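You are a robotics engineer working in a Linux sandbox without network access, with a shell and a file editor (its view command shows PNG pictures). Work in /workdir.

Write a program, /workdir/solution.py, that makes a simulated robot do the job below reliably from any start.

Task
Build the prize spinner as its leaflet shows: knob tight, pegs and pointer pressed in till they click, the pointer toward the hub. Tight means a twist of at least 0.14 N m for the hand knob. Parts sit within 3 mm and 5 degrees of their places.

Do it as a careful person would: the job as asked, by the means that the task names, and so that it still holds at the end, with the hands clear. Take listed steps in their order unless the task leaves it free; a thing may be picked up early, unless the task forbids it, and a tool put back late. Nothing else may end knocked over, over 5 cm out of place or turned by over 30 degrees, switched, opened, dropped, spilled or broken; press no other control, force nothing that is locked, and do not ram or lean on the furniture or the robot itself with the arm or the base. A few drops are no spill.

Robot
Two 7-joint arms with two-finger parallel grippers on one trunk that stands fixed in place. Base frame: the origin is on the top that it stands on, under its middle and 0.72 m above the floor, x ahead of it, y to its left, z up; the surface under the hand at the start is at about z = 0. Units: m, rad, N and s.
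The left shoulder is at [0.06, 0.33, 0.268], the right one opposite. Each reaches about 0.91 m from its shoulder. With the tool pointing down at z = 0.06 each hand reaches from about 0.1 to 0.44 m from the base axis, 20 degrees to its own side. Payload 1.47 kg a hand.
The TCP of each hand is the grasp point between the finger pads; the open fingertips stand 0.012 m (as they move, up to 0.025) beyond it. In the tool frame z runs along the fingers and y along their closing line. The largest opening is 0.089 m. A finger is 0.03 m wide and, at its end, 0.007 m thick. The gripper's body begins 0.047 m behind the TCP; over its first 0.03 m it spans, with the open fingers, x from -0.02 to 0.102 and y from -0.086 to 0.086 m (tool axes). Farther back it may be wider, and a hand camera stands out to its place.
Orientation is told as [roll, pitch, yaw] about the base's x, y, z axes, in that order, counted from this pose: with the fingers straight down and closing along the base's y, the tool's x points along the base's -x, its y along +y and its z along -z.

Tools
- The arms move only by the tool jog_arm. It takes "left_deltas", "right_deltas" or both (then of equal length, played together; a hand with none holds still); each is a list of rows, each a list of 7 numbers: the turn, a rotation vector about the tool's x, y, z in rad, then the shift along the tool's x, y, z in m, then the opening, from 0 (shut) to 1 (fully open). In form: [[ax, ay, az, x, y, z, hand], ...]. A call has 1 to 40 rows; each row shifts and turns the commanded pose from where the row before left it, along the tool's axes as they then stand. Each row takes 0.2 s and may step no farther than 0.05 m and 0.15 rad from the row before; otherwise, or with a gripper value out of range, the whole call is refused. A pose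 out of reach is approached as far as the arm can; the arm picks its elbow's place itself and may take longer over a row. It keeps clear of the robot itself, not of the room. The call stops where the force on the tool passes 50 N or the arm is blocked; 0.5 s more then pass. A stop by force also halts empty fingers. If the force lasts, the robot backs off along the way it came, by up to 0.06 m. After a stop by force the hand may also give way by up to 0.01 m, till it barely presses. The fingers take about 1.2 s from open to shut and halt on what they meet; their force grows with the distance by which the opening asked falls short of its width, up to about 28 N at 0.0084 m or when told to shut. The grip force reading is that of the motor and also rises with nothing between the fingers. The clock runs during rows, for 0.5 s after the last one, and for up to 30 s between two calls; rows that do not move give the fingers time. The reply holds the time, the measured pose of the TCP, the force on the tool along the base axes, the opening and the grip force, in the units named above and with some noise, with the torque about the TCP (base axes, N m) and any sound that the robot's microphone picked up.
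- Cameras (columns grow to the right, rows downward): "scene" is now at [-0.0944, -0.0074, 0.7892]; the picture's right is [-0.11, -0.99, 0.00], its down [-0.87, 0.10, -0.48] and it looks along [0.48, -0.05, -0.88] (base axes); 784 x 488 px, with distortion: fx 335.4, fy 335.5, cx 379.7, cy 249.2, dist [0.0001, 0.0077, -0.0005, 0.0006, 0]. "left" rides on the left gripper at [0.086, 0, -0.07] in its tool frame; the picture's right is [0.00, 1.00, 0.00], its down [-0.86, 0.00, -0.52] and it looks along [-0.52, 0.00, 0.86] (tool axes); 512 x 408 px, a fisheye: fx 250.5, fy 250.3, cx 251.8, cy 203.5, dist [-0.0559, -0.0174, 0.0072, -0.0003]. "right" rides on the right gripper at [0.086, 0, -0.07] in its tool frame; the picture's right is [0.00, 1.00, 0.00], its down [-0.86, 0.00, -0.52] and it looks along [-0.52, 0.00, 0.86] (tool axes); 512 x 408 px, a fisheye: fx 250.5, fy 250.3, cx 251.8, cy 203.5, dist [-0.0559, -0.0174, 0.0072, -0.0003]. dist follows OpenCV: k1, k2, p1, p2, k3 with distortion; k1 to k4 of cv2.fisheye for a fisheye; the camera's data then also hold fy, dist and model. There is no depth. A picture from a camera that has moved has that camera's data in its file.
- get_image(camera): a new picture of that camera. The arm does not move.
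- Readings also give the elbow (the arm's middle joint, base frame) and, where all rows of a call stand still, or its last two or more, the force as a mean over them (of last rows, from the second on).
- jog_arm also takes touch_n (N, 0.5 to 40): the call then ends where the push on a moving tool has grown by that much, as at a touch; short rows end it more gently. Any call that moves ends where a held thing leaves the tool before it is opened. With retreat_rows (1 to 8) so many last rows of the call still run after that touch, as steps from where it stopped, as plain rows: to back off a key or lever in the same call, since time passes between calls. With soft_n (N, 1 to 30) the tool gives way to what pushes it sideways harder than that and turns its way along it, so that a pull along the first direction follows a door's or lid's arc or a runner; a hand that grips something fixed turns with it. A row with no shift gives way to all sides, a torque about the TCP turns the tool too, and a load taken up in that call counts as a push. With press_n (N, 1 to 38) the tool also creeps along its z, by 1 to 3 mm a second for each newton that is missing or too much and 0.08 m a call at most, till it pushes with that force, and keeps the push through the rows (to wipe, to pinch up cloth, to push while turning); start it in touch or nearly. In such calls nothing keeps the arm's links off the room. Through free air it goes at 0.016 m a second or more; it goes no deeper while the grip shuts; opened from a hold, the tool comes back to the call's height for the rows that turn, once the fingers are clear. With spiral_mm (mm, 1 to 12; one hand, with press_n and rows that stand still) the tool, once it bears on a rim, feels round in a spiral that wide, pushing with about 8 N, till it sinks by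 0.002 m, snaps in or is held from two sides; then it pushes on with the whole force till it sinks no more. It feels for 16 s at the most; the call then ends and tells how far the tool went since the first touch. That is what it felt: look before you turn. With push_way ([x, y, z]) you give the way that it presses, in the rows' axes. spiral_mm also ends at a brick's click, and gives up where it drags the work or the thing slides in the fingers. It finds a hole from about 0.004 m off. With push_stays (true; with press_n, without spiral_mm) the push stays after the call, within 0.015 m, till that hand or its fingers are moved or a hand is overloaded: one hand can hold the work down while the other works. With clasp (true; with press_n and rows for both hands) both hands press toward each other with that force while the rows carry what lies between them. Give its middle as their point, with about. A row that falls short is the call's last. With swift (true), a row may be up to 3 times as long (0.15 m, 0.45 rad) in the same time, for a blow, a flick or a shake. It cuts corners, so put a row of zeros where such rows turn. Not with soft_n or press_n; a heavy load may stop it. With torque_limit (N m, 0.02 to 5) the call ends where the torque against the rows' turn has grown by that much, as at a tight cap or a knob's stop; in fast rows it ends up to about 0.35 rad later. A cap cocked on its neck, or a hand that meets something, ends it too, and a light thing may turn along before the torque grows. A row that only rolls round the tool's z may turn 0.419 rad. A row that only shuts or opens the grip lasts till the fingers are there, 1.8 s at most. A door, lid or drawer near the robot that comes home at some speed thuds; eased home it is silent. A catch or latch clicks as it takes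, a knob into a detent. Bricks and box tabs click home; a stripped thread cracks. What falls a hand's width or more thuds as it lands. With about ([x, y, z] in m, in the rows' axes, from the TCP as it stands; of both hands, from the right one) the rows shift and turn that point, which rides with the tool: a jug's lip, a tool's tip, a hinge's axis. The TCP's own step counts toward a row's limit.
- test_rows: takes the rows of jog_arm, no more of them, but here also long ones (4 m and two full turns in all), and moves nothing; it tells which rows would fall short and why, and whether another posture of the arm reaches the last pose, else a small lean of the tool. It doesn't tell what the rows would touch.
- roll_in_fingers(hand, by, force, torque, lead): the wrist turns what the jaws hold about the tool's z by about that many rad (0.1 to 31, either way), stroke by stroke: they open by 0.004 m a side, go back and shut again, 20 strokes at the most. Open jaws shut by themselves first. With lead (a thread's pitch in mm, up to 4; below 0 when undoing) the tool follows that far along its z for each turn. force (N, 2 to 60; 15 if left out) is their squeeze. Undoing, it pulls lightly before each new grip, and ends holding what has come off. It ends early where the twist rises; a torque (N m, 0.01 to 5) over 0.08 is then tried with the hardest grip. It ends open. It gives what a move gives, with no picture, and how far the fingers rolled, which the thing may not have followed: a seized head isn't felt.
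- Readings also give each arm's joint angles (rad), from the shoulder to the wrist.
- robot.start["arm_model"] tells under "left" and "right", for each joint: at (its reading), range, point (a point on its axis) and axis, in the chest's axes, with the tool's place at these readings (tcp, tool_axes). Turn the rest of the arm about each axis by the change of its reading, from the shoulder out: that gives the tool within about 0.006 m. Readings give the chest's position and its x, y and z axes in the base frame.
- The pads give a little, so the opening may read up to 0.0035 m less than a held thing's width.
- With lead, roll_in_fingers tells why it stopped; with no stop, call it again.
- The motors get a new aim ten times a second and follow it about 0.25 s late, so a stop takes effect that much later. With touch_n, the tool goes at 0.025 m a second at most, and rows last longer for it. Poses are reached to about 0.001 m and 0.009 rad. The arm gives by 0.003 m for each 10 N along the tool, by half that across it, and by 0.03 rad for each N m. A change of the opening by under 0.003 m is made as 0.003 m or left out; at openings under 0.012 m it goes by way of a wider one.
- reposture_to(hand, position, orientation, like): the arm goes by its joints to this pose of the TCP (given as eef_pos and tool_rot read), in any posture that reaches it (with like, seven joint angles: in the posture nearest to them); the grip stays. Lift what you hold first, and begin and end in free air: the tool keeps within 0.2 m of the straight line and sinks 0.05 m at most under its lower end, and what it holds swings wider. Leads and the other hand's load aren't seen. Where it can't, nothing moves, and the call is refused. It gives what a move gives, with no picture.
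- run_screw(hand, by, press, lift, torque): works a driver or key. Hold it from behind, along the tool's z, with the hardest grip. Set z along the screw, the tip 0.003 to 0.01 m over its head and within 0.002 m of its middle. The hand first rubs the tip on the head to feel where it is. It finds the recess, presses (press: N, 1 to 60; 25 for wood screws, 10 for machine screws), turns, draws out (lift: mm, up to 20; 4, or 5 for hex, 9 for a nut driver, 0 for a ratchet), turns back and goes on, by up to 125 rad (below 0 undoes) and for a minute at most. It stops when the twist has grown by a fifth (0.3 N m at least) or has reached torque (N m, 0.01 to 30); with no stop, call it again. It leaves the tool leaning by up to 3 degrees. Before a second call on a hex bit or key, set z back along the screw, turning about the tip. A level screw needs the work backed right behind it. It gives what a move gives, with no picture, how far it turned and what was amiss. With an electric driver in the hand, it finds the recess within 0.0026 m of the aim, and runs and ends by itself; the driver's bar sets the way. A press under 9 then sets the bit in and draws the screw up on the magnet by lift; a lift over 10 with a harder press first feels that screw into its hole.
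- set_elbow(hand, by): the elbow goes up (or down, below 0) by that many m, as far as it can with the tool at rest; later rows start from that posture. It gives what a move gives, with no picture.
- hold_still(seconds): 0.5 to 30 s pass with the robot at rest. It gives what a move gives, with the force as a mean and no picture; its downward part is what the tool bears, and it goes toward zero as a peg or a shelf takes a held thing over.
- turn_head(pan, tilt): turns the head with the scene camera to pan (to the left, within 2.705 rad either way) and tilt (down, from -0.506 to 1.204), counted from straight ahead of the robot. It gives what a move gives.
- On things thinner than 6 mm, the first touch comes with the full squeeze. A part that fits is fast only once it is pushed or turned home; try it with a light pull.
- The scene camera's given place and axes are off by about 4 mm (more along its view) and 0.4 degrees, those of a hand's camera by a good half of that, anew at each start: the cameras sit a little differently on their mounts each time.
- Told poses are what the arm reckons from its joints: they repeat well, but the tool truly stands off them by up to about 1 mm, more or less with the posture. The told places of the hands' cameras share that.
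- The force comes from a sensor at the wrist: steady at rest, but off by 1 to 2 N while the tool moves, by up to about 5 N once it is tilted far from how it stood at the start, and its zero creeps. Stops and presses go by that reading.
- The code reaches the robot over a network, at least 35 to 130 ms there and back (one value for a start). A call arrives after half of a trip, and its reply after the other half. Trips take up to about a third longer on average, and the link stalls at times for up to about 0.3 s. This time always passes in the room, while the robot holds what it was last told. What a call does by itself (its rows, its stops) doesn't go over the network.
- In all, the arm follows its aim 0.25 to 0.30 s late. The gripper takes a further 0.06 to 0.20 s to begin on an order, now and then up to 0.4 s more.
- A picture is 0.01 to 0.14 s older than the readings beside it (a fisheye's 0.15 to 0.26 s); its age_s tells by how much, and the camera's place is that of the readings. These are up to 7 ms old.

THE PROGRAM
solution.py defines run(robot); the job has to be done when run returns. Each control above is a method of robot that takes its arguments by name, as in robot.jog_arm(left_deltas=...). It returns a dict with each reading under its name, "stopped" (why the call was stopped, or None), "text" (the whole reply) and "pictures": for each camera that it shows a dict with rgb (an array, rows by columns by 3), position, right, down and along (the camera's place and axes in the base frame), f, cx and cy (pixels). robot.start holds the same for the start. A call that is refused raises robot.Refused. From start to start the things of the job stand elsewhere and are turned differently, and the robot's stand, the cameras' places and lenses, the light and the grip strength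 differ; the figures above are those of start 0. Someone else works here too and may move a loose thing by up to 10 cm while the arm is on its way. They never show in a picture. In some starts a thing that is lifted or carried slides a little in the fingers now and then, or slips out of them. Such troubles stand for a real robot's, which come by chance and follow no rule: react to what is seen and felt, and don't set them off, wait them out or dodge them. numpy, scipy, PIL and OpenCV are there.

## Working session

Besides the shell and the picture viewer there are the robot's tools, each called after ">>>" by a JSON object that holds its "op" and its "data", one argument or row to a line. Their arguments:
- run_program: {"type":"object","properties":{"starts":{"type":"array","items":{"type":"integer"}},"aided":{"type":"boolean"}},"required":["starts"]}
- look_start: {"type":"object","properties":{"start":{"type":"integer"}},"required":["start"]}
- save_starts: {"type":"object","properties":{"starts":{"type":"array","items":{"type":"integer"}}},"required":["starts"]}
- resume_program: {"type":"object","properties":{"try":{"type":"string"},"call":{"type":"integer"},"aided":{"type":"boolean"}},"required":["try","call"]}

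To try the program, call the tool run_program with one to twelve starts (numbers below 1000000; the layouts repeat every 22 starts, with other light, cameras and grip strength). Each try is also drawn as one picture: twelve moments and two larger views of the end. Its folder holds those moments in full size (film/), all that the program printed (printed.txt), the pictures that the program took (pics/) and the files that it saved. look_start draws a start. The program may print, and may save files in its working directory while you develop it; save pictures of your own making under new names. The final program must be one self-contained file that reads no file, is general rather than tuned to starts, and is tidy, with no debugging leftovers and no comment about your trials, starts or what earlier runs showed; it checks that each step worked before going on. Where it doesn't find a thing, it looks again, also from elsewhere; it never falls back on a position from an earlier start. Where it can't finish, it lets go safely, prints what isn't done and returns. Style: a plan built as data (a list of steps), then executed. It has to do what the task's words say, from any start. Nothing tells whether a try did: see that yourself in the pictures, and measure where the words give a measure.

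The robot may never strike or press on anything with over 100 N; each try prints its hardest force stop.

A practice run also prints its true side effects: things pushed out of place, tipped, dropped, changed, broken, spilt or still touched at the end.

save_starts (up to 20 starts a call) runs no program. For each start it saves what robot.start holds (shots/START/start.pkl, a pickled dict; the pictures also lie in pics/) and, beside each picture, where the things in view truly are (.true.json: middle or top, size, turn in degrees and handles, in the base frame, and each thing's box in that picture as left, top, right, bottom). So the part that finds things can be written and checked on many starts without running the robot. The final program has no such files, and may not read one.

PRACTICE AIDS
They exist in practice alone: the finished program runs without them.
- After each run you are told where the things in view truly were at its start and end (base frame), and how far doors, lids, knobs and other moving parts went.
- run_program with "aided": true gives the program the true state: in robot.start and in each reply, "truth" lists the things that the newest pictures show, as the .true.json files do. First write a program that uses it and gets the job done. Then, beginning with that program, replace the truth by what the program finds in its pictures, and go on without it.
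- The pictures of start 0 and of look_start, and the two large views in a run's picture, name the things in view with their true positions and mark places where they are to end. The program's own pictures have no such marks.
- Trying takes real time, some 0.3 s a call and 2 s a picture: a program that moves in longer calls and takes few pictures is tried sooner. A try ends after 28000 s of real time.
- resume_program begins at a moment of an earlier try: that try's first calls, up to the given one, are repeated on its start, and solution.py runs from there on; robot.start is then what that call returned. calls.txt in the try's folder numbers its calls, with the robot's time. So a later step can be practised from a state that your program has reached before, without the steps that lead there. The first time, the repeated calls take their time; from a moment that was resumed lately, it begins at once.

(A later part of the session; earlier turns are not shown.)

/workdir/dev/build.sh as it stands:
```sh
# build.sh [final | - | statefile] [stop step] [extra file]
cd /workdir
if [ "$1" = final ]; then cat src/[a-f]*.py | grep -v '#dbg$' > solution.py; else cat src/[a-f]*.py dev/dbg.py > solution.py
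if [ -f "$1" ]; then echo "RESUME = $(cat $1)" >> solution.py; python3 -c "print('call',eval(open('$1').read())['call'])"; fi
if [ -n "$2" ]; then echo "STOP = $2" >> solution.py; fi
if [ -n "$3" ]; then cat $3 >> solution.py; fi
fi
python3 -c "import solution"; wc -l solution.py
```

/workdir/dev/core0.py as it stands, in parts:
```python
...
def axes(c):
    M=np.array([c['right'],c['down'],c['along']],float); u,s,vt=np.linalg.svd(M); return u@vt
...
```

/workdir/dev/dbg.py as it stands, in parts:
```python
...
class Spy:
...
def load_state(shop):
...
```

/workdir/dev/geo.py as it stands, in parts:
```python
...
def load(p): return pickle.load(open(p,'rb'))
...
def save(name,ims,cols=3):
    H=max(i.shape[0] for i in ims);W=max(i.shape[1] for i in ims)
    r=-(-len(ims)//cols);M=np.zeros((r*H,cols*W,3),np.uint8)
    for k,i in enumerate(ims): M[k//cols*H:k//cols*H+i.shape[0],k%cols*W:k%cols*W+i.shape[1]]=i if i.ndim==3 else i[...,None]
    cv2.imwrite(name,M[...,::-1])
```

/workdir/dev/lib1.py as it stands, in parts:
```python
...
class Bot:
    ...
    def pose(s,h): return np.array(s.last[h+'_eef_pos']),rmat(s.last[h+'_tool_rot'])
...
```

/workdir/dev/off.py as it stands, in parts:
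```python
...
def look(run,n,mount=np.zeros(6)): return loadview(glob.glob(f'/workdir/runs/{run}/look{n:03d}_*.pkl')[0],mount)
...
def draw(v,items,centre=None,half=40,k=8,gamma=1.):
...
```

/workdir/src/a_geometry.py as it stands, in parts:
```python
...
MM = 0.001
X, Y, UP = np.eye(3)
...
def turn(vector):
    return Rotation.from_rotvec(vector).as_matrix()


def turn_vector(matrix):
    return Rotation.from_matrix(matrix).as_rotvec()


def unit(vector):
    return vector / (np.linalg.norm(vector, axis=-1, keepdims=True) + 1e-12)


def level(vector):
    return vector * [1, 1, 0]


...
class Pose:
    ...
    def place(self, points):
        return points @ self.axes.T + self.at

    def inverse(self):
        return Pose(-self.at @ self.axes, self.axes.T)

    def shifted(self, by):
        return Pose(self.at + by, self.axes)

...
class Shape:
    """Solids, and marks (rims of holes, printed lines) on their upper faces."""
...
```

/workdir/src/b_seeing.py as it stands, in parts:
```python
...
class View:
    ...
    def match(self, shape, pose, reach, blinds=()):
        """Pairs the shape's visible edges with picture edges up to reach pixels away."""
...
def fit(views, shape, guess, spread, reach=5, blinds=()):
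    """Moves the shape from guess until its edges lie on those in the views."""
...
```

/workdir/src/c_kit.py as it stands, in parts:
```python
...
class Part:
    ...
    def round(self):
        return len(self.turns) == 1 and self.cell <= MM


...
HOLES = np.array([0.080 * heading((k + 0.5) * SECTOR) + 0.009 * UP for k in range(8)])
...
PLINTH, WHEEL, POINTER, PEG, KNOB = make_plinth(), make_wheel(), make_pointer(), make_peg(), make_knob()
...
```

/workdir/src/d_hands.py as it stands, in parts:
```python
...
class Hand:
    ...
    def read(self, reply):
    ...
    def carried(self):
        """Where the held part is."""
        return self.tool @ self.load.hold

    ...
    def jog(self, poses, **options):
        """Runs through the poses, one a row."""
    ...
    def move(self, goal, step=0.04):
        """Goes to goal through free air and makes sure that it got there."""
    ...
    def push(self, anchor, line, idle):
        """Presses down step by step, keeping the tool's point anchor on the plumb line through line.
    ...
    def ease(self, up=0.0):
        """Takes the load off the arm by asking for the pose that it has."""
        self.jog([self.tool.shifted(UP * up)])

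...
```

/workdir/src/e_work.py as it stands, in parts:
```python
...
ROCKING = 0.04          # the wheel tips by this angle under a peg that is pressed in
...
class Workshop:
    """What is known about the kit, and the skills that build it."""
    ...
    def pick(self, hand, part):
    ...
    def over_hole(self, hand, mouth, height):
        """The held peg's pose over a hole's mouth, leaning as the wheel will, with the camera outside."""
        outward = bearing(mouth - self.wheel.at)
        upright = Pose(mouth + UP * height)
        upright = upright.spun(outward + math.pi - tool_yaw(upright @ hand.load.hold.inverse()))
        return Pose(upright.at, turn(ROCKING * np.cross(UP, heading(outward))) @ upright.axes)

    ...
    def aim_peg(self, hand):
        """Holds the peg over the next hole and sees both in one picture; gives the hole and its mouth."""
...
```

```bash
cd /workdir; cat > dev/sum.py <<'EOF'
import sys,re
# compact log: push lines folded
out=[];buf=[];ns=0
for l in open(sys.argv[1]+'/printed.txt'):
    l=re.sub(r'(\d\.\d\d)\d+',r'\1',l.rstrip()); l=re.sub(r'\s+',' ',l).replace('[ ','[').replace(' ]',']').replace('array','')
    m=re.match(r' push z (\S+) F (\S+) side \[(\S+) (\S+)\] f \[(\S+) (\S+)\]',l)
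    if m: buf.append(f'{float(m[1]):.1f}/{m[2]}'+(f'({float(m[3]):.1f},{float(m[4]):.1f})' if '-s' in sys.argv else '')); continue
    if l.startswith(' settle'): ns+=1; last=l; continue
    if ns: out.append(f'{last} x{ns}'); ns=0
    if 'heard: snap' in l: buf.append('SNAP'); continue
    if l.startswith(' slope'): buf.append('<'+l[7:]+'>'); continue
    if buf: out.append('   '+' '.join(buf)); buf=[]
    out.append(l[:200])
print('\n'.join(out))
EOF
python3 dev/sum.py runs/023_start0 | grep -v "near\|gripped\|centred" | head -150
```

```text
== press in peg 1 (call 0, look 0, t 349)
 search peg [(([281.4, -344.9, 14.]), 1.0), (([281.9, -286.5, 14.]), 1.0), (([221.7, -285.9, 14.]), 1.0), (([221.1, -344.1, 14.]), 1.0), (([280.9, -403. , 14.]), 1.0), (([222.2, -227.8, 14.]), 1.0), (
 hold peg [-0.40 0.41 -0.08] [-0.18 -0.18 -0.] sup 0.88 42
 follow [277.72 -82.13 59.81] yaw -0.93 tilt 0.08 sup 0.95 58
 rim [-0.01 0.08 -0.00] sup 1.00 24
 hole 6 [307.04 -156.54 68.7] offset [0. 0. 0.]
 settle [-0.16 -0.13 0.46] x6
 plunged [-0.16 0.66 -2.43] [0.3 0.6 1.2]
   65.9/1.7 65.6/3.4 65.6/3.3 65.1/5.0 64.0/6.0 <0.61 depth 4.73> 63.6/6.9 62.7/8.7 61.6/9.9 60.9/11.5 59.9/12.6 SNAP 57.3/8.0 56.1/10.7
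 outcome clicked
 follow [277.76 -82.12 59.75] yaw -1.41 tilt 0.00 sup 1.00 39
 peg seated [0.03 0.04 0.24] [3.40 0.82 0.] 1.0 52
 truth [([0.30, -0.15, 0.07], 5)]
== press in peg 2 (call 39, look 5, t 392)
 hold peg [-0.40 0.65 -0.08] [0.29 0.04 0.] sup 0.85 39
 follow [277.73 -82.85 59.74] yaw 44.77 tilt 0.05 sup 0.94 48
 rim [0.17 -0.11 0.02] sup 1.00 24
 hole 5 [308.22 -157.01 68.7] offset [0. 0. 0.]
 settle [0.08 -0.19 -0.12] x3
 plunged [0.50 0.04 -2.41] [0.1 -0.2 1.6]
   65.9/2.6 65.7/5.2 <0.07 depth 3.01>
 outcome missed
 hold peg [-0.06 -0.08 -0.01] [0.07 -0.33 0.] sup 0.92 39
 follow [277.61 -81.90 59.76] yaw 48.65 tilt 0.04 sup 0.96 48
 rim [0.14 -0.06 0.02] sup 1.00 19
 hole 5 [313.00 -153.82 68.7] offset [0. 0. 0.]
 settle [0.02 0.39 -0.20] x12
 plunged [0.13 -0.40 -2.50] [0.4 -0.3 1.]
   66.0/2.6 65.8/5.3 <0.07 depth 2.89>
 outcome missed
 hold peg [0.07 -0.12 0.01] [0.03 -0.22 0.] sup 0.87 40
 follow [277.85 -82.12 59.72] yaw 42.53 tilt 0.03 sup 0.81 51
 rim [0.22 -0.19 0.03] sup 1.00 14
 hole 5 [305.54 -157.40 68.7] offset [0.4 0. 0.]
 settle [-0.01 0.09 0.59] x5
 plunged [0.28 -0.30 -1.90] [0.4 0.5 0.4]
   65.9/1.8 65.8/2.8 65.4/5.4 <0.15 depth 3.29>
 outcome missed
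 hold peg [-0.20 0.14 -0.04] [0.36 -0.15 -0.] sup 0.89 39
 follow [277.64 -81.92 59.75] yaw 45.61 tilt 0.04 sup 0.98 48
 rim [0.16 -0.05 0.02] sup 1.00 24
 hole 5 [309.15 -155.64 68.7] offset [-0.4 0. 0.]
 settle [0.17 -0.02 0.02] x1
 plunged [-0.09 0.04 -1.97] [0.2 0.2 1.]
   66.2/1.4 65.8/4.3 65.7/4.2 65.6/6.0 <0.11 depth 3.08>
 outcome missed
 hold peg [-0.07 -0.02 -0.01] [0.21 -0.17 -0.] sup 0.90 39
 follow [277.77 -82.11 59.75] yaw 48.35 tilt 0.03 sup 1.00 49
 rim [0.10 -0.13 0.01] sup 1.00 24
 hole 5 [312.81 -154.15 68.7] offset [0. 0.4 0.]
 settle [-0.03 0.11 0.33] x1
 plunged [0.45 0.31 -2.56] [0.5 0.2 0.9]
   66.0/1.8 65.7/4.0 65.6/6.5 <0.04 depth 3.06>
 outcome missed
 hold peg [0.03 -0.14 0.00] [-0.11 -0.10 -0.] sup 0.87 40
 follow [277.86 -81.98 59.72] yaw 45.42 tilt 0.02 sup 0.86 49
 rim [0.06 -0.22 0.01] sup 1.00 18
 hole 5 [309.25 -155.63 68.7] offset [0. -0.4 0.]
 settle [-0.25 0.00 -0.26] x8
 plunged [-0.45 0.20 -1.86] [0.5 0.1 0.8]
   66.0/1.3 65.8/4.1 65.7/4.0 65.6/6.0 <0.10 depth 3.07>
 outcome missed
 hold peg [-0.08 0.08 -0.01] [0.17 -0.03 0.] sup 0.93 40
 follow [277.99 -81.98 59.73] yaw 49.83 tilt 0.04 sup 0.94 47
 rim [0.04 -0.06 0.00] sup 1.00 20
 hole 5 [314.80 -153.07 68.7] offset [0.8 0. 0.]
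 settle [-0.12 0.15 -0.14] x4
 plunged [-0.10 0.02 -2.14] [0.5 -0.2 0.8]
   66.1/1.1 66.0/4.3 65.8/6.4 <0.09 depth 2.94>
 outcome missed
 hold peg [-0.11 -0.27 -0.02] [0.01 -0.54 -0.] sup 0.85 41
 follow [277.51 -82.31 59.72] yaw 54.23 tilt 0.03 sup 0.97 48
 rim [0.04 -0.04 0.00] sup 1.00 20
 hole 5 [319.64 -150.37 68.7] offset [-0.8 0. 0.]
 settle [0.34 -0.12 -0.21] x12
 plunged [0.38 -0.26 -2.01] [0.5 0. 0.8]
   66.1/2.1 65.9/5.2 <0.06 depth 2.81>
 outcome missed
press in peg 2: the peg does not find its hole
 hold peg [-0.15 0.22 -0.03] [0.40 -0.10 0.] sup 0.90 40
 follow [277.35 -82.25 59.75] yaw 56.04 tilt 0.04 sup 0.97 48
 rim [0.14 -0.17 0.02] sup 1.00 24
 hole 5 [321.78 -148.96 68.7] offset [0. 0. 0.]
 settle [0.30 -0.80 1.09] x12
 plunged [-0.33 0.24 -2.50] [0.2 0.2 0.3]
   66.2/2.7 66.1/4.9 65.6/6.9 <0.14 depth 3.09>
 outcome missed
 hold peg [-0.00 0.01 -0.00] [0.19 0.01 0.] sup 0.92 40
 follow [277.46 -82.20 59.73] yaw 60.19 tilt 0.03 sup 0.93 45
 rim [0.13 -0.13 0.02] sup 0.98 18
 hole 5 [326.56 -145.54 68.7] offset [0. 0. 0.]
 settle [0.20 -0.00 -0.58] x3
 plunged [0.48 0.52 -2.48] [0.2 0.5 1.6]
   66.1/2.6 65.9/4.8 65.7/6.7 <0.09 depth 2.98>
 outcome missed
 hold peg [0.03 -0.09 0.00] [-0.21 -0.15 -0.] sup 0.93 40
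 follow [277.78 -82.46 59.69] yaw 53.27 tilt 0.02 sup 0.72 49
 rim [-0.00 -0.17 0.00] sup 1.00 10
 hold peg [-0.06 0.07 -0.01] [0.18 -0.02 0.] sup 0.93 40
 follow [277.83 -82.06 59.75] yaw 53.34 tilt 0.05 sup 0.83 48
 rim [0.06 -0.08 0.01] sup 1.00 24
 hole 5 [318.96 -150.77 68.7] offset [0.4 0. 0.]
 settle [0.09 -0.15 0.11] x1
 plunged [0.22 -0.19 -2.58] [0.1 -0.2 1.2]
   66.0/3.0 65.8/4.7 65.7/6.7 <0.08 depth 2.97>
 outcome missed
 hold peg [-0.10 -0.05 -0.02] [0.25 -0.27 -0.] sup 0.91 40
 follow [277.41 -82.16 59.72] yaw 56.32 tilt 0.04 sup 0.83 48
 rim [0.04 -0.12 0.01] sup 1.00 24
 hole 5 [322.07 -148.60 68.7] offset [-0.4 0. 0.]
 settle [0.32 0.00 0.35] x12
 plunged [-0.17 -0.41 -2.44] [0.5 0.2 1.2]
   66.0/2.0 65.9/4.1 65.7/6.1 <0.09 depth 3.03>
 outcome missed
 hold peg [-0.08 0.05 -0.02] [0.21 -0.07 0.] sup 0.93 40
 follow [277.55 -82.47 59.74] yaw 59.57 tilt 0.03 sup 0.88 48
 rim [0.10 -0.12 0.02] sup 1.00 24
 hole 5 [325.93 -146.33 68.7] offset [0. 0.4 0.]
 settle [0.24 0.09 -0.32] x8
 plunged [0.18 -0.06 -2.32] [0.4 -0.2 0.7]
   66.0/1.3 65.7/3.9 65.6/4.3 65.7/7.1 <-0.00 depth 3.01>
 outcome missed
 hold peg [-0.04 0.08 -0.01] [0.21 0.03 -0.] sup 0.95 40
 follow [277.79 -82.12 59.72] yaw 60.78 tilt 0.00 sup 0.83 48
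 rim [0.08 -0.06 0.01] sup 1.00 24
 hole 5 [327.45 -144.95 68.7] offset [0. -0.4 0.]
 settle [-0.59 -0.00 -0.33] x12
 plunged [0.45 0.03 -2.03] [0.2 0.2 1.4]
   65.8/1.9 65.7/2.7 65.5/4.2 65.4/6.4 <0.07 depth 3.32>
 outcome missed
 hold peg [-0.01 -0.08 -0.00] [-0.00 -0.23 0.] sup 0.95 40
 follow [277.66 -82.41 59.74] yaw 64.83 tilt 0.04 sup 0.83 47
 rim [0.10 -0.11 0.02] sup 1.00 24
 hole 5 [331.68 -141.57 68.7] offset [0.8 0. 0.]
 settle [-0.02 -0.35 0.47] x11
 plunged [0.07 -0.05 -2.12] [0.4 -0.3 0.7]
   66.2/1.4 65.6/2.5 65.4/4.9 65.3/6.8 <0.06 depth 3.41>
 outcome missed
 hold peg [-0.31 0.07 -0.08] [0.68 -0.56 0.] sup 1.00 39
 follow [277.49 -82.38 59.74] yaw 68.03 tilt 0.05 sup 0.96 48
 rim [0.00 0.02 0.00] sup 1.00 24
 hold peg [-0.06 -0.26 -0.01] [-0.02 -0.58 0.] sup 0.86 40
 follow [277.72 -82.22 59.77] yaw 67.83 tilt 0.06 sup 0.95 58
 rim [-0.01 0.02 -0.00] sup 1.00 24
 hole 4 [278.15 -162.20 68.7] offset [-0.8 0. 0.]
 settle [-0.15 -0.23 -0.30] x12
 plunged [0.14 -0.81 -2.50] [0.5 -1. 0.9]
   65.7/2.8 65.6/3.6 64.6/4.5 64.1/6.3 <0.45 depth 4.58> 63.6/7.7 62.3/8.5 62.0/10.0 60.8/11.6 SNAP 57.5/6.8 57.2/9.8
 outcome clicked
 follow [278.10 -81.94 59.77] yaw 67.54 tilt 0.03 sup 1.00 40
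```

```bash
cd /workdir; cat > dev/x2.py <<'EOF'
def trial(shop,h,T,back,slide,sink,side=0.):
    hole,mouth=shop.aim_peg(h)
    out=unit(level(mouth-shop.wheel.at)); tan=np.cross(UP,out); sg=np.sign(T-2.31)
    base=shop.over_hole(h,mouth+tan*side*MM,0)
    def P(tilt,r,z):
        return Pose(base.at+out*sg*r*MM+UP*z*MM,turn((math.radians(tilt)-ROCKING)*tan)@base.axes)@h.load.hold.inverse()
    h.move(P(T,-back,2),0.01); idle=h.force[2]
    h.jog([P(T,-back,0),P(T,-back,-sink),P(T,-back,-sink),P(T,(slide-back)/2,-sink),P(T,slide,-sink),P(T,slide,-sink)])
    f1=h.force.copy(); a=(h.carried.at-mouth)/MM
    h.jog([P(T+(2.3-T)*s,slide*(1-.3*s),-sink+(sink-3.8)*s) for s in(.33,.66,1)])
    f2=h.force.copy(); b=(h.carried.at-mouth)/MM
    log=[(-b[2],h.force[2]-idle)]
    line=level(h.carried.at)-out*sg*slide*.4*MM
    for z,F in h.push(h.load.hold.at,line,idle):
        log.append(((mouth[2]-z)/MM,F))
        if F>5.5 or len(log)>7: break
    print('TRIAL',T,back,slide,sink,side,'| r %.1f f %.1f | r %.1f f %.1f |'%(a@out,f1@out,b@out,f2@out),' '.join('%.1f/%.1f'%x for x in log),'HIT' if log[-1][0]>3.9 else 'miss', np.round(shop.wheel.at[:2]/MM,1),round(np.degrees(shop.wheel.yaw)))
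    h.ease(1*MM); h.ease(3*MM); h.ease(6*MM)
def run(robot):
    robot=Spy(robot); shop=Workshop(robot); load_state(shop); h=shop.hands['right']
    shop.sighted['peg']=[Pose(np.array([.2824,-.3442,.014]))]
    shop.pick(h,PEG)
    for rep in range(4):
        for T,back,slide,sink in CASES:
            trial(shop,h,T,back,slide,sink,(0,.5,0,-.5)[rep])
CASES=[(12,1,1,2),(8,1,1,2),(-6,1,1,2),(2.4,1,1,2)]
EOF
sh dev/build.sh dev/st0_8.txt 99 dev/x2.py
```

```text
call 160
1255 solution.py
```

>>> {"op": "resume_program", "data": {
  "try": "020_start0",
  "call": 160
}}

```text
start 0: the program ran to its end; ended at 529 s after 192 calls; force stops 0; side effects: spinner peg6 is still touched; picture: runs/024_start0/film.png
truly, at the start (base frame, m): spinner plinth middle [0.304, -0.084, 0.055], turned -91.0 degrees; axle collar middle [0.233, 0.322, 0.019], turned -91.0 degrees; thrust bearing middle [0.232, 0.247, 0.017], turned -91.0 degrees; thick washer middle [0.366, -0.402, 0.022], turned -91.0 degrees; painted wheel middle [0.405, 0.268, 0.026], turned -91.0 degrees; wheel peg middle [0.222, -0.228, 0.029], turned -1.0 degrees; wheel peg middle [0.222, -0.286, 0.029], turned -1.0 degrees; wheel peg middle [0.221, -0.344, 0.029], turned -1.0 degrees; wheel peg middle [0.221, -0.402, 0.029], turned -1.0 degrees; wheel peg middle [0.282, -0.228, 0.029], turned -1.0 degrees; wheel peg middle [0.282, -0.286, 0.029], turned -1.0 degrees; wheel peg middle [0.281, -0.344, 0.029], turned -1.0 degrees; wheel peg middle [0.281, -0.402, 0.029], turned -1.0 degrees; hand knob middle [0.367, -0.324, 0.023], turned -1.0 degrees; wheel pointer middle [0.366, -0.244, 0.046], turned -91.0 degrees; spinner board middle [0.344, -0.034, 0.013], turned -91.0 degrees
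truly, at the end (base frame, m): spinner plinth middle [0.303, -0.083, 0.055], turned -91.0 degrees; thick washer middle [0.278, -0.082, 0.088], turned -127.0 degrees; painted wheel middle [0.278, -0.082, 0.072], turned -72.0 degrees; wheel peg middle [0.222, -0.228, 0.029], turned -1.0 degrees; wheel peg middle [0.222, -0.286, 0.029], turned -1.0 degrees; wheel peg middle [0.221, -0.344, 0.029], turned -1.0 degrees; wheel peg middle [0.221, -0.402, 0.029], turned -1.0 degrees; wheel peg middle [0.282, -0.228, 0.029], turned -1.0 degrees; wheel peg middle [0.282, -0.286, 0.029], turned -1.0 degrees; wheel peg middle [0.328, -0.146, 0.091], turned 84.0 degrees; wheel peg middle [0.281, -0.402, 0.029], turned -1.0 degrees; hand knob middle [0.278, -0.082, 0.102], turned 98.0 degrees; wheel pointer middle [0.366, -0.244, 0.046], turned -91.0 degrees; spinner board middle [0.344, -0.034, 0.013], turned -91.0 degrees; leaflet middle [0.626, -0.291, 0.133], turned -92.0 degrees; leaflet middle [0.632, 0.17, 0.133], turned -90.0 degrees
 1.00 24
     push z 65.33 F 2.4 side [ 0.46 -0.1 ] f [0.3 0.4]
     push z 65.13 F 4.4 side [0.64 0.17] f [0.7 0. ]
     push z 65.13 F 5.7 side [ 0.84 -0.04] f [ 0.8 -0.4]
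TRIAL 2.4 1 1 2 0 | r 0.8 f 0.3 | r 0.6 f -0.2 | 3.2/1.3 3.4/2.4 3.6/4.4 3.6/5.7 miss [277.8 -82.3] 19
   hold peg [-0.1494 -0.0101 -0.0373] [ 0.1556 -0.242   0.    ] sup 0.95 39
   follow [277.721  -82.3219  59.7742] yaw 16.62 tilt 0.01 sup 0.89 57
   rim [-0.0278 -0.0739 -0.0052] sup 1.00 22
     push z 64.65 F 2.3 side [0.52 0.27] f [0.  0.4]
     push z 64.45 F 2.9 side [0.31 0.05] f [-0.6  2.1]
     push z 63.75 F 4.8 side [-0.09 -0.47] f [0.4 0.6]
     push z 63.45 F 5.5 side [ 0.15 -0.21] f [0.  0.3]
     push z 63.16 F 7.2 side [0.15 0.18] f [0.7 0.2]
TRIAL 12 1 1 2 -0.5 | r 0.6 f -0.1 | r 0.4 f -1.9 | 2.8/1.2 4.0/2.3 4.3/2.9 4.9/4.8 5.2/5.5 5.5/7.2 HIT [277.7 -82.3] 17
   hold peg [-0.2023 -0.058  -0.0513] [ 0.3692 -0.6466  0.    ] sup 0.85 41
   follow [277.975  -82.1406  59.7352] yaw 15.80 tilt 0.05 sup 0.93 58
   rim [-0.0771  0.093  -0.0167] sup 1.00 24
     push z 64.78 F 1.8 side [ 0.37 -0.15] f [0.6 0.1]
     push z 64.49 F 2.7 side [-0.05 -0.46] f [ 1.1 -0.8]
     push z 63.39 F 4.0 side [0.21 0.  ] f [ 0.8 -0.6]
     push z 63.29 F 5.0 side [0.21 0.08] f [ 1.9 -1.7]
     push z 63.19 F 6.5 side [0.37 0.03] f [ 1.2 -0.8]
TRIAL 8 1 1 2 -0.5 | r 0.9 f -0.1 | r 0.4 f -1.0 | 2.9/1.1 3.9/1.8 4.2/2.7 5.3/4.0 5.4/5.0 5.5/6.5 HIT [278.  -82.1] 16
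   hold peg [-0.3322 -0.136  -0.0887] [ 0.2177 -1.0308  0.    ] sup 0.85 40
   follow [278.2078 -82.0875  59.7193] yaw 15.43 tilt 0.04 sup 0.93 58
   rim [-0.0601  0.0933 -0.014 ] sup 1.00 24
     push z 65.15 F 1.0 side [-0.35  0.22] f [-0.5  0.5]
     push z 64.14 F 2.4 side [-0.06  0.49] f [-0.6  1.6]
     push z 63.74 F 3.9 side [0.04 0.49] f [-1.   1.5]
     push z 63.74 F 4.5 side [0.08 0.57] f [-1.8  2.7]
     push z 63.54 F 6.1 side [0.08 0.87] f [-1.8  2.4]
TRIAL -6 1 1 2 -0.5 | r -0.2 f 2.9 | r -0.9 f 0.2 | 3.6/1.2 3.6/1.0 4.6/2.4 5.0/3.9 5.0/4.5 5.2/6.1 HIT [278.2 -82.1] 15
   hold peg [0.1315 0.0295 0.0379] [-0.1728  0.5299 -0.    ] sup 0.89 41
   follow [278.1194 -82.0702  59.738 ] yaw 15.72 tilt 0.03 sup 0.90 58
   rim [-0.0562  0.0309 -0.0136] sup 1.00 24
     push z 65.01 F 1.8 side [ 0.45 -0.11] f [0.5 0.3]
     push z 64.82 F 4.4 side [0.49 0.21] f [ 1.5 -1.2]
     push z 64.72 F 6.4 side [0.55 0.26] f [ 1.2 -0.2]
TRIAL 2.4 1 1 2 -0.5 | r 0.7 f 0.6 | r 0.6 f 0.2 | 3.3/0.3 3.7/1.8 3.9/4.4 4.0/6.4 HIT [278.1 -82.1] 16
```

```bash
cd /workdir; grep TRIAL runs/024_start0/printed.txt; python3 dev/sum.py runs/024_start0 | grep hold | cut -c1-70
```

```text
TRIAL 12 1 1 2 0 | r 0.8 f -0.4 | r 0.6 f -0.7 | 2.7/0.6 3.6/2.2 4.4/3.5 4.7/4.8 5.1/5.3 5.4/6.8 HIT [278.2 -82.3] -1
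TRIAL 8 1 1 2 0 | r 1.2 f -0.2 | r 0.5 f -0.0 | 2.9/2.8 2.9/4.9 3.1/7.0 miss [278. -82.] -1
TRIAL -6 1 1 2 0 | r 0.2 f 1.9 | r -0.1 f 1.9 | 3.1/1.9 4.1/2.8 4.5/3.7 5.1/5.5 5.7/7.7 HIT [277.9 -82.1] -3
TRIAL 2.4 1 1 2 0 | r -0.2 f -2.8 | r -0.2 f -2.7 | 2.7/2.9 3.3/3.1 4.3/3.4 4.8/4.1 5.2/6.1 HIT [278.2 -81.8] -3
TRIAL 12 1 1 2 0.5 | r 0.9 f 0.1 | r 0.7 f 0.6 | 3.2/3.7 3.4/5.2 3.6/7.5 miss [278.  -82.1] -2
TRIAL 8 1 1 2 0.5 | r 0.7 f 0.0 | r 1.1 f 0.2 | 3.2/2.2 3.3/2.0 3.4/4.2 3.6/6.0 miss [277.9 -82.8] 5
TRIAL -6 1 1 2 0.5 | r -0.9 f 0.2 | r -0.9 f 0.2 | 3.1/2.4 3.2/4.4 3.2/4.4 3.3/6.3 miss [277.6 -82.1] 9
TRIAL 2.4 1 1 2 0.5 | r 0.8 f 0.4 | r 0.8 f -0.4 | 3.0/1.5 3.2/2.4 3.5/4.1 3.6/6.0 miss [277.7 -82.2] 12
TRIAL 12 1 1 2 0 | r 1.2 f -0.1 | r 0.7 f 0.7 | 3.2/2.6 3.4/5.3 3.5/7.1 miss [277.8 -82.2] 17
TRIAL 8 1 1 2 0 | r 0.8 f -0.3 | r 1.0 f -0.1 | 3.4/0.7 3.4/2.1 3.6/4.3 3.7/6.3 miss [277.8 -82.4] 16
TRIAL -6 1 1 2 0 | r -0.6 f -0.4 | r -0.6 f -0.3 | 3.3/2.4 3.4/2.8 3.6/4.7 3.7/6.3 miss [278.4 -82.8] 20
TRIAL 2.4 1 1 2 0 | r 0.8 f 0.3 | r 0.6 f -0.2 | 3.2/1.3 3.4/2.4 3.6/4.4 3.6/5.7 miss [277.8 -82.3] 19
TRIAL 12 1 1 2 -0.5 | r 0.6 f -0.1 | r 0.4 f -1.9 | 2.8/1.2 4.0/2.3 4.3/2.9 4.9/4.8 5.2/5.5 5.5/7.2 HIT [277.7 -82.3] 17
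TRIAL 8 1 1 2 -0.5 | r 0.9 f -0.1 | r 0.4 f -1.0 | 2.9/1.1 3.9/1.8 4.2/2.7 5.3/4.0 5.4/5.0 5.5/6.5 HIT [278.  -82.1] 16
TRIAL -6 1 1 2 -0.5 | r -0.2 f 2.9 | r -0.9 f 0.2 | 3.6/1.2 3.6/1.0 4.6/2.4 5.0/3.9 5.0/4.5 5.2/6.1 HIT [278.2 -82.1] 15
TRIAL 2.4 1 1 2 -0.5 | r 0.7 f 0.6 | r 0.6 f 0.2 | 3.3/0.3 3.7/1.8 3.9/4.4 4.0/6.4 HIT [278.1 -82.1] 16
 hold peg [-0.13 0.37 -0.02] [-0.12 -0.17 -0.] sup 0.87 42
 hold peg [-0.25 0.04 -0.05] [0.43 -0.73 0.] sup 0.78 42
 hold peg [-0.19 -0.09 -0.04] [-0.15 -0.10 0.] sup 0.83 42
 hold peg [-0.20 0.06 -0.04] [0.20 -0.08 -0.] sup 0.80 41
 hold peg [-0.00 0.05 -0.00] [0.14 0.06 0.] sup 0.88 41
 hold peg [-0.12 0.05 -0.02] [0.31 -0.03 -0.] sup 0.93 42
 hold peg [0.10 0.03 0.02] [0.03 0.11 -0.] sup 0.76 42
 hold peg [-0.10 0.01 -0.02] [0.15 -0.30 0.] sup 0.90 41
 hold peg [-0.12 0.00 -0.02] [0.10 -0.20 -0.] sup 0.85 41
 hold peg [-0.12 0.00 -0.02] [0.19 -0.26 0.] sup 0.93 40
 hold peg [0.07 -0.03 0.01] [-0.25 0.12 -0.] sup 0.90 41
 hold peg [-0.18 0.02 -0.04] [0.35 -0.53 0.] sup 0.92 39
 hold peg [-0.14 -0.01 -0.03] [0.15 -0.24 0.] sup 0.95 39
 hold peg [-0.20 -0.05 -0.05] [0.36 -0.64 0.] sup 0.85 41
 hold peg [-0.33 -0.13 -0.08] [0.21 -1.03 0.] sup 0.85 40
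 hold peg [0.13 0.02 0.03] [-0.17 0.52 -0.] sup 0.89 41
```

```bash
cd /workdir; cat > dev/t5.py <<'EOF'
exec(open('/workdir/dev/off.py').read())
MR=np.r_[np.array([1.7878,0.5258,-0.236])/1e3,np.radians([0.0226,0.1367,0.1013])]
crops=[]
for run,n,yaw,hole in [('020_start0',49,4.3,6),('020_start0',50,4.4,6),('023_start0',4,-1.4,6),('023_start0',3,-.9,6),('023_start0',7,44.8,5)]:
    v=look(run,n,MR)
    W=Pose(np.array([.2778,-.0821,.0597]),turn(UP*np.radians(yaw)))
    pg=Pose(v.tool.place(np.array([-.003,.0005,.0357])))
    bl=[(KNOB.shape,W.shifted(UP*.032)),(PEG.shape,pg)]
    f=fit([v],WHEEL.shape,W,[.003,.003,.0002,.05,.05,.1],5,bl)
    g=fit([v],PEG.shape,pg,[.002,.002,0,.02,.02,0],5,[(WHEEL.shape,f.pose.shifted(UP*-.002))])
    print(run,n,'peg-hole in tool',(g.pose.place(UP*.008)-f.pose.place(HOLES[hole]))@v.tool.axes/MM,'hold',(v.tool.inverse()@g.pose).at/MM,np.degrees(turn_vector(g.pose.axes))@v.tool.axes,f.support,g.support)
    crops.append(draw(v,[(PEG.shape,g.pose),(WHEEL.shape,f.pose,bl)],g.pose.at+UP*.008,36,7,.7))
save('v/a.png',[crops[0],crops[2],crops[4]],3)
EOF
python3 dev/t5.py
```

```text
020_start0 49 peg-hole in tool [ 1.35  0.45 -5.72] hold [-1.84  1.21 35.86] [-0.59 -0.19 -0.08] 1.0 0.8176968097686768
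020_start0 50 peg-hole in tool [-1.29  0.04  1.36] hold [-3.35  0.1  35.66] [ 1.02 -0.43  0.15] 1.0 0.9138312935829163
023_start0 4 peg-hole in tool [-0.34 -0.03  1.03] hold [-4.36  0.25 35.47] [ 0.63 -1.7   0.11] 1.0 1.0
023_start0 3 peg-hole in tool [  6.42   0.02 -27.63] hold [-2.11  1.39 35.84] [-0.05 -1.88  0.01] 0.8986918330192566 0.8440453410148621
023_start0 7 peg-hole in tool [  4.75   1.64 -28.44] hold [-2.02  0.92 35.85] [-0.3  -1.94 -0.04] 0.7573702931404114 0.855798065662384
```

View /workdir/v/a.png

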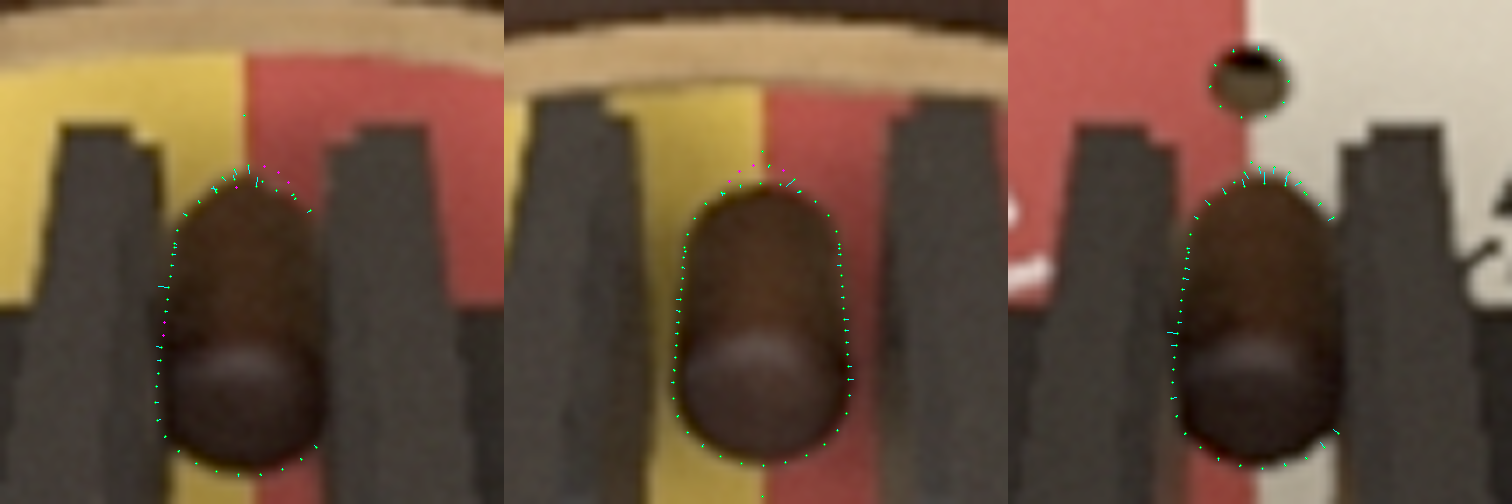

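```bash
cd /workdir; cat > dev/t5.py <<'EOF'
exec(open('/workdir/dev/off.py').read())
MR=np.r_[np.array([1.7878,0.5258,-0.236])/1e3,np.radians([0.0226,0.1367,0.1013])]
V=[look('023_start0',n,MR) for n in range(0,44)]
rel=[v.told.inverse()@v.tool for v in V]
nom=Pose(np.mean([r.at for r in rel],0),Rotation.from_matrix([r.axes for r in rel]).mean().as_matrix())
def line(y,x=15,z0=17,z1=23): 
    z=np.linspace(z0,z1,8); return np.c_[np.full(8,x*MM),np.full(8,y*MM),z*MM,np.zeros((8,2)),np.ones(8)]
class Mid(Shape):
    def edges(s,eye):
        e=Shape.edges(s,eye); a=unit(level(eye)); side=np.cross(UP,a)
        return e[(abs(e[:,:3]@side)<s.lim)&(e[:,5]<.5)]
M=Mid(PEG.shape.solids); M.lim=.0043
crops=[]
for n,v in enumerate(V):
    v.tool=v.told@nom; w=v.reply['right_width']/MM; v.blinds=[]
    o=[]
    for t in (7.3,0):
        ys=[]
        for sg in(-1,1):
            f=fit([v],Shape([],[line(sg*(w/2+t))]),v.tool,[0,.002,0,0,0,0],3); ys.append((v.tool.inverse()@f.pose).at[1]/MM)
        o+= [np.mean(ys),(ys[1]-ys[0])/2]
    s=''
    if w<13 and v.tool.at[2]>.1:
        pg=Pose(v.tool.place(np.array([-.0025,0,.0357])),turn(np.cross(UP,level(v.tool.axes[:,0]))*.04))
        g=fit([v],M,pg,[.002,.002,0,.02,.02,0],5); s=f'{(v.tool.inverse()@g.pose).at/MM} {np.degrees(turn_vector(pg.axes.T@g.pose.axes))@v.tool.axes} {g.support:.2f}'
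        if n in(3,7,25): crops.append(draw(v,[(M,g.pose),(Shape([],[line(sg*(w/2+t)) for sg in(-1,1) for t in(0,7.3)]),v.tool)],g.pose.at+UP*.008,36,7,.7))
    if n<9 or n%3==0: print(n,round(w,1),np.array(o),s)
save('v/a.png',crops,3)
EOF
python3 dev/t5.py
```

```text
0 88.8 [-0.67  0.62 -0.07 -0.31] 
1 37.9 [ 0.3   0.26  0.42 -0.31] 
2 12.0 [ 0.27 -0.79  0.11 -0.74] 
3 12.0 [ 0.27 -0.84  0.35 -0.77] [-2.93  0.33 35.61] [ 0.24 -0.35  0.04] 0.76
4 16.3 [0.26 0.1  0.36 0.07] 
5 37.6 [ 0.26  0.11  0.34 -0.54] 
6 11.5 [ 0.26 -0.6   0.48 -0.49] 
7 11.5 [ 0.23 -0.63  0.33 -0.55] [-2.37  0.31 35.72] [ 0.05 -0.36  0.01] 0.81
8 11.5 [ 0.23 -0.63  0.33 -0.55] [-2.67  0.19 35.66] [ 0.19 -0.81  0.04] 0.85
9 11.5 [ 0.26 -0.67  0.32 -0.55] [-2.7   0.27 35.66] [ 0.27 -0.86  0.05] 0.90
12 11.5 [ 0.24 -0.64  0.31 -0.56] [-2.72  0.38 35.65] [ 0.17 -0.19  0.03] 0.80
15 11.5 [ 0.23 -0.64  0.34 -0.55] [-3.18  0.4  35.54] [-0.7  -0.83 -0.14] 0.89
18 11.5 [ 0.23 -0.64  0.32 -0.54] [-3.14  0.37 35.55] [-0.38 -0.48 -0.08] 0.94
21 11.5 [ 0.23 -0.64  0.34 -0.55] [-3.44  0.16 35.46] [ 0.16 -0.5   0.04] 0.95
24 11.5 [ 0.27 -0.65  0.35 -0.55] [-3.99  0.37 35.29] [-0.04 -1.26 -0.01] 1.00
27 11.5 [ 0.24 -0.57  0.58 -0.25] 
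30 11.5 [ 0.22 -0.63  0.3  -0.5 ] [-1.74  0.33 35.85] [ 0.18 -1.12  0.04] 0.89
33 16.3 [ 0.23  0.07  0.36 -0.1 ] 
36 12.0 [ 0.28 -0.83  0.35 -0.78] [-2.73  0.12 35.65] [ 0.33 -0.04  0.05] 0.76
39 16.3 [ 0.29 -0.09  0.5  -0.1 ] 
42 11.5 [ 0.26 -0.61 -0.56  0.36] [-2.41  0.64 35.71] [-0.56  0.23 -0.09] 0.63
```

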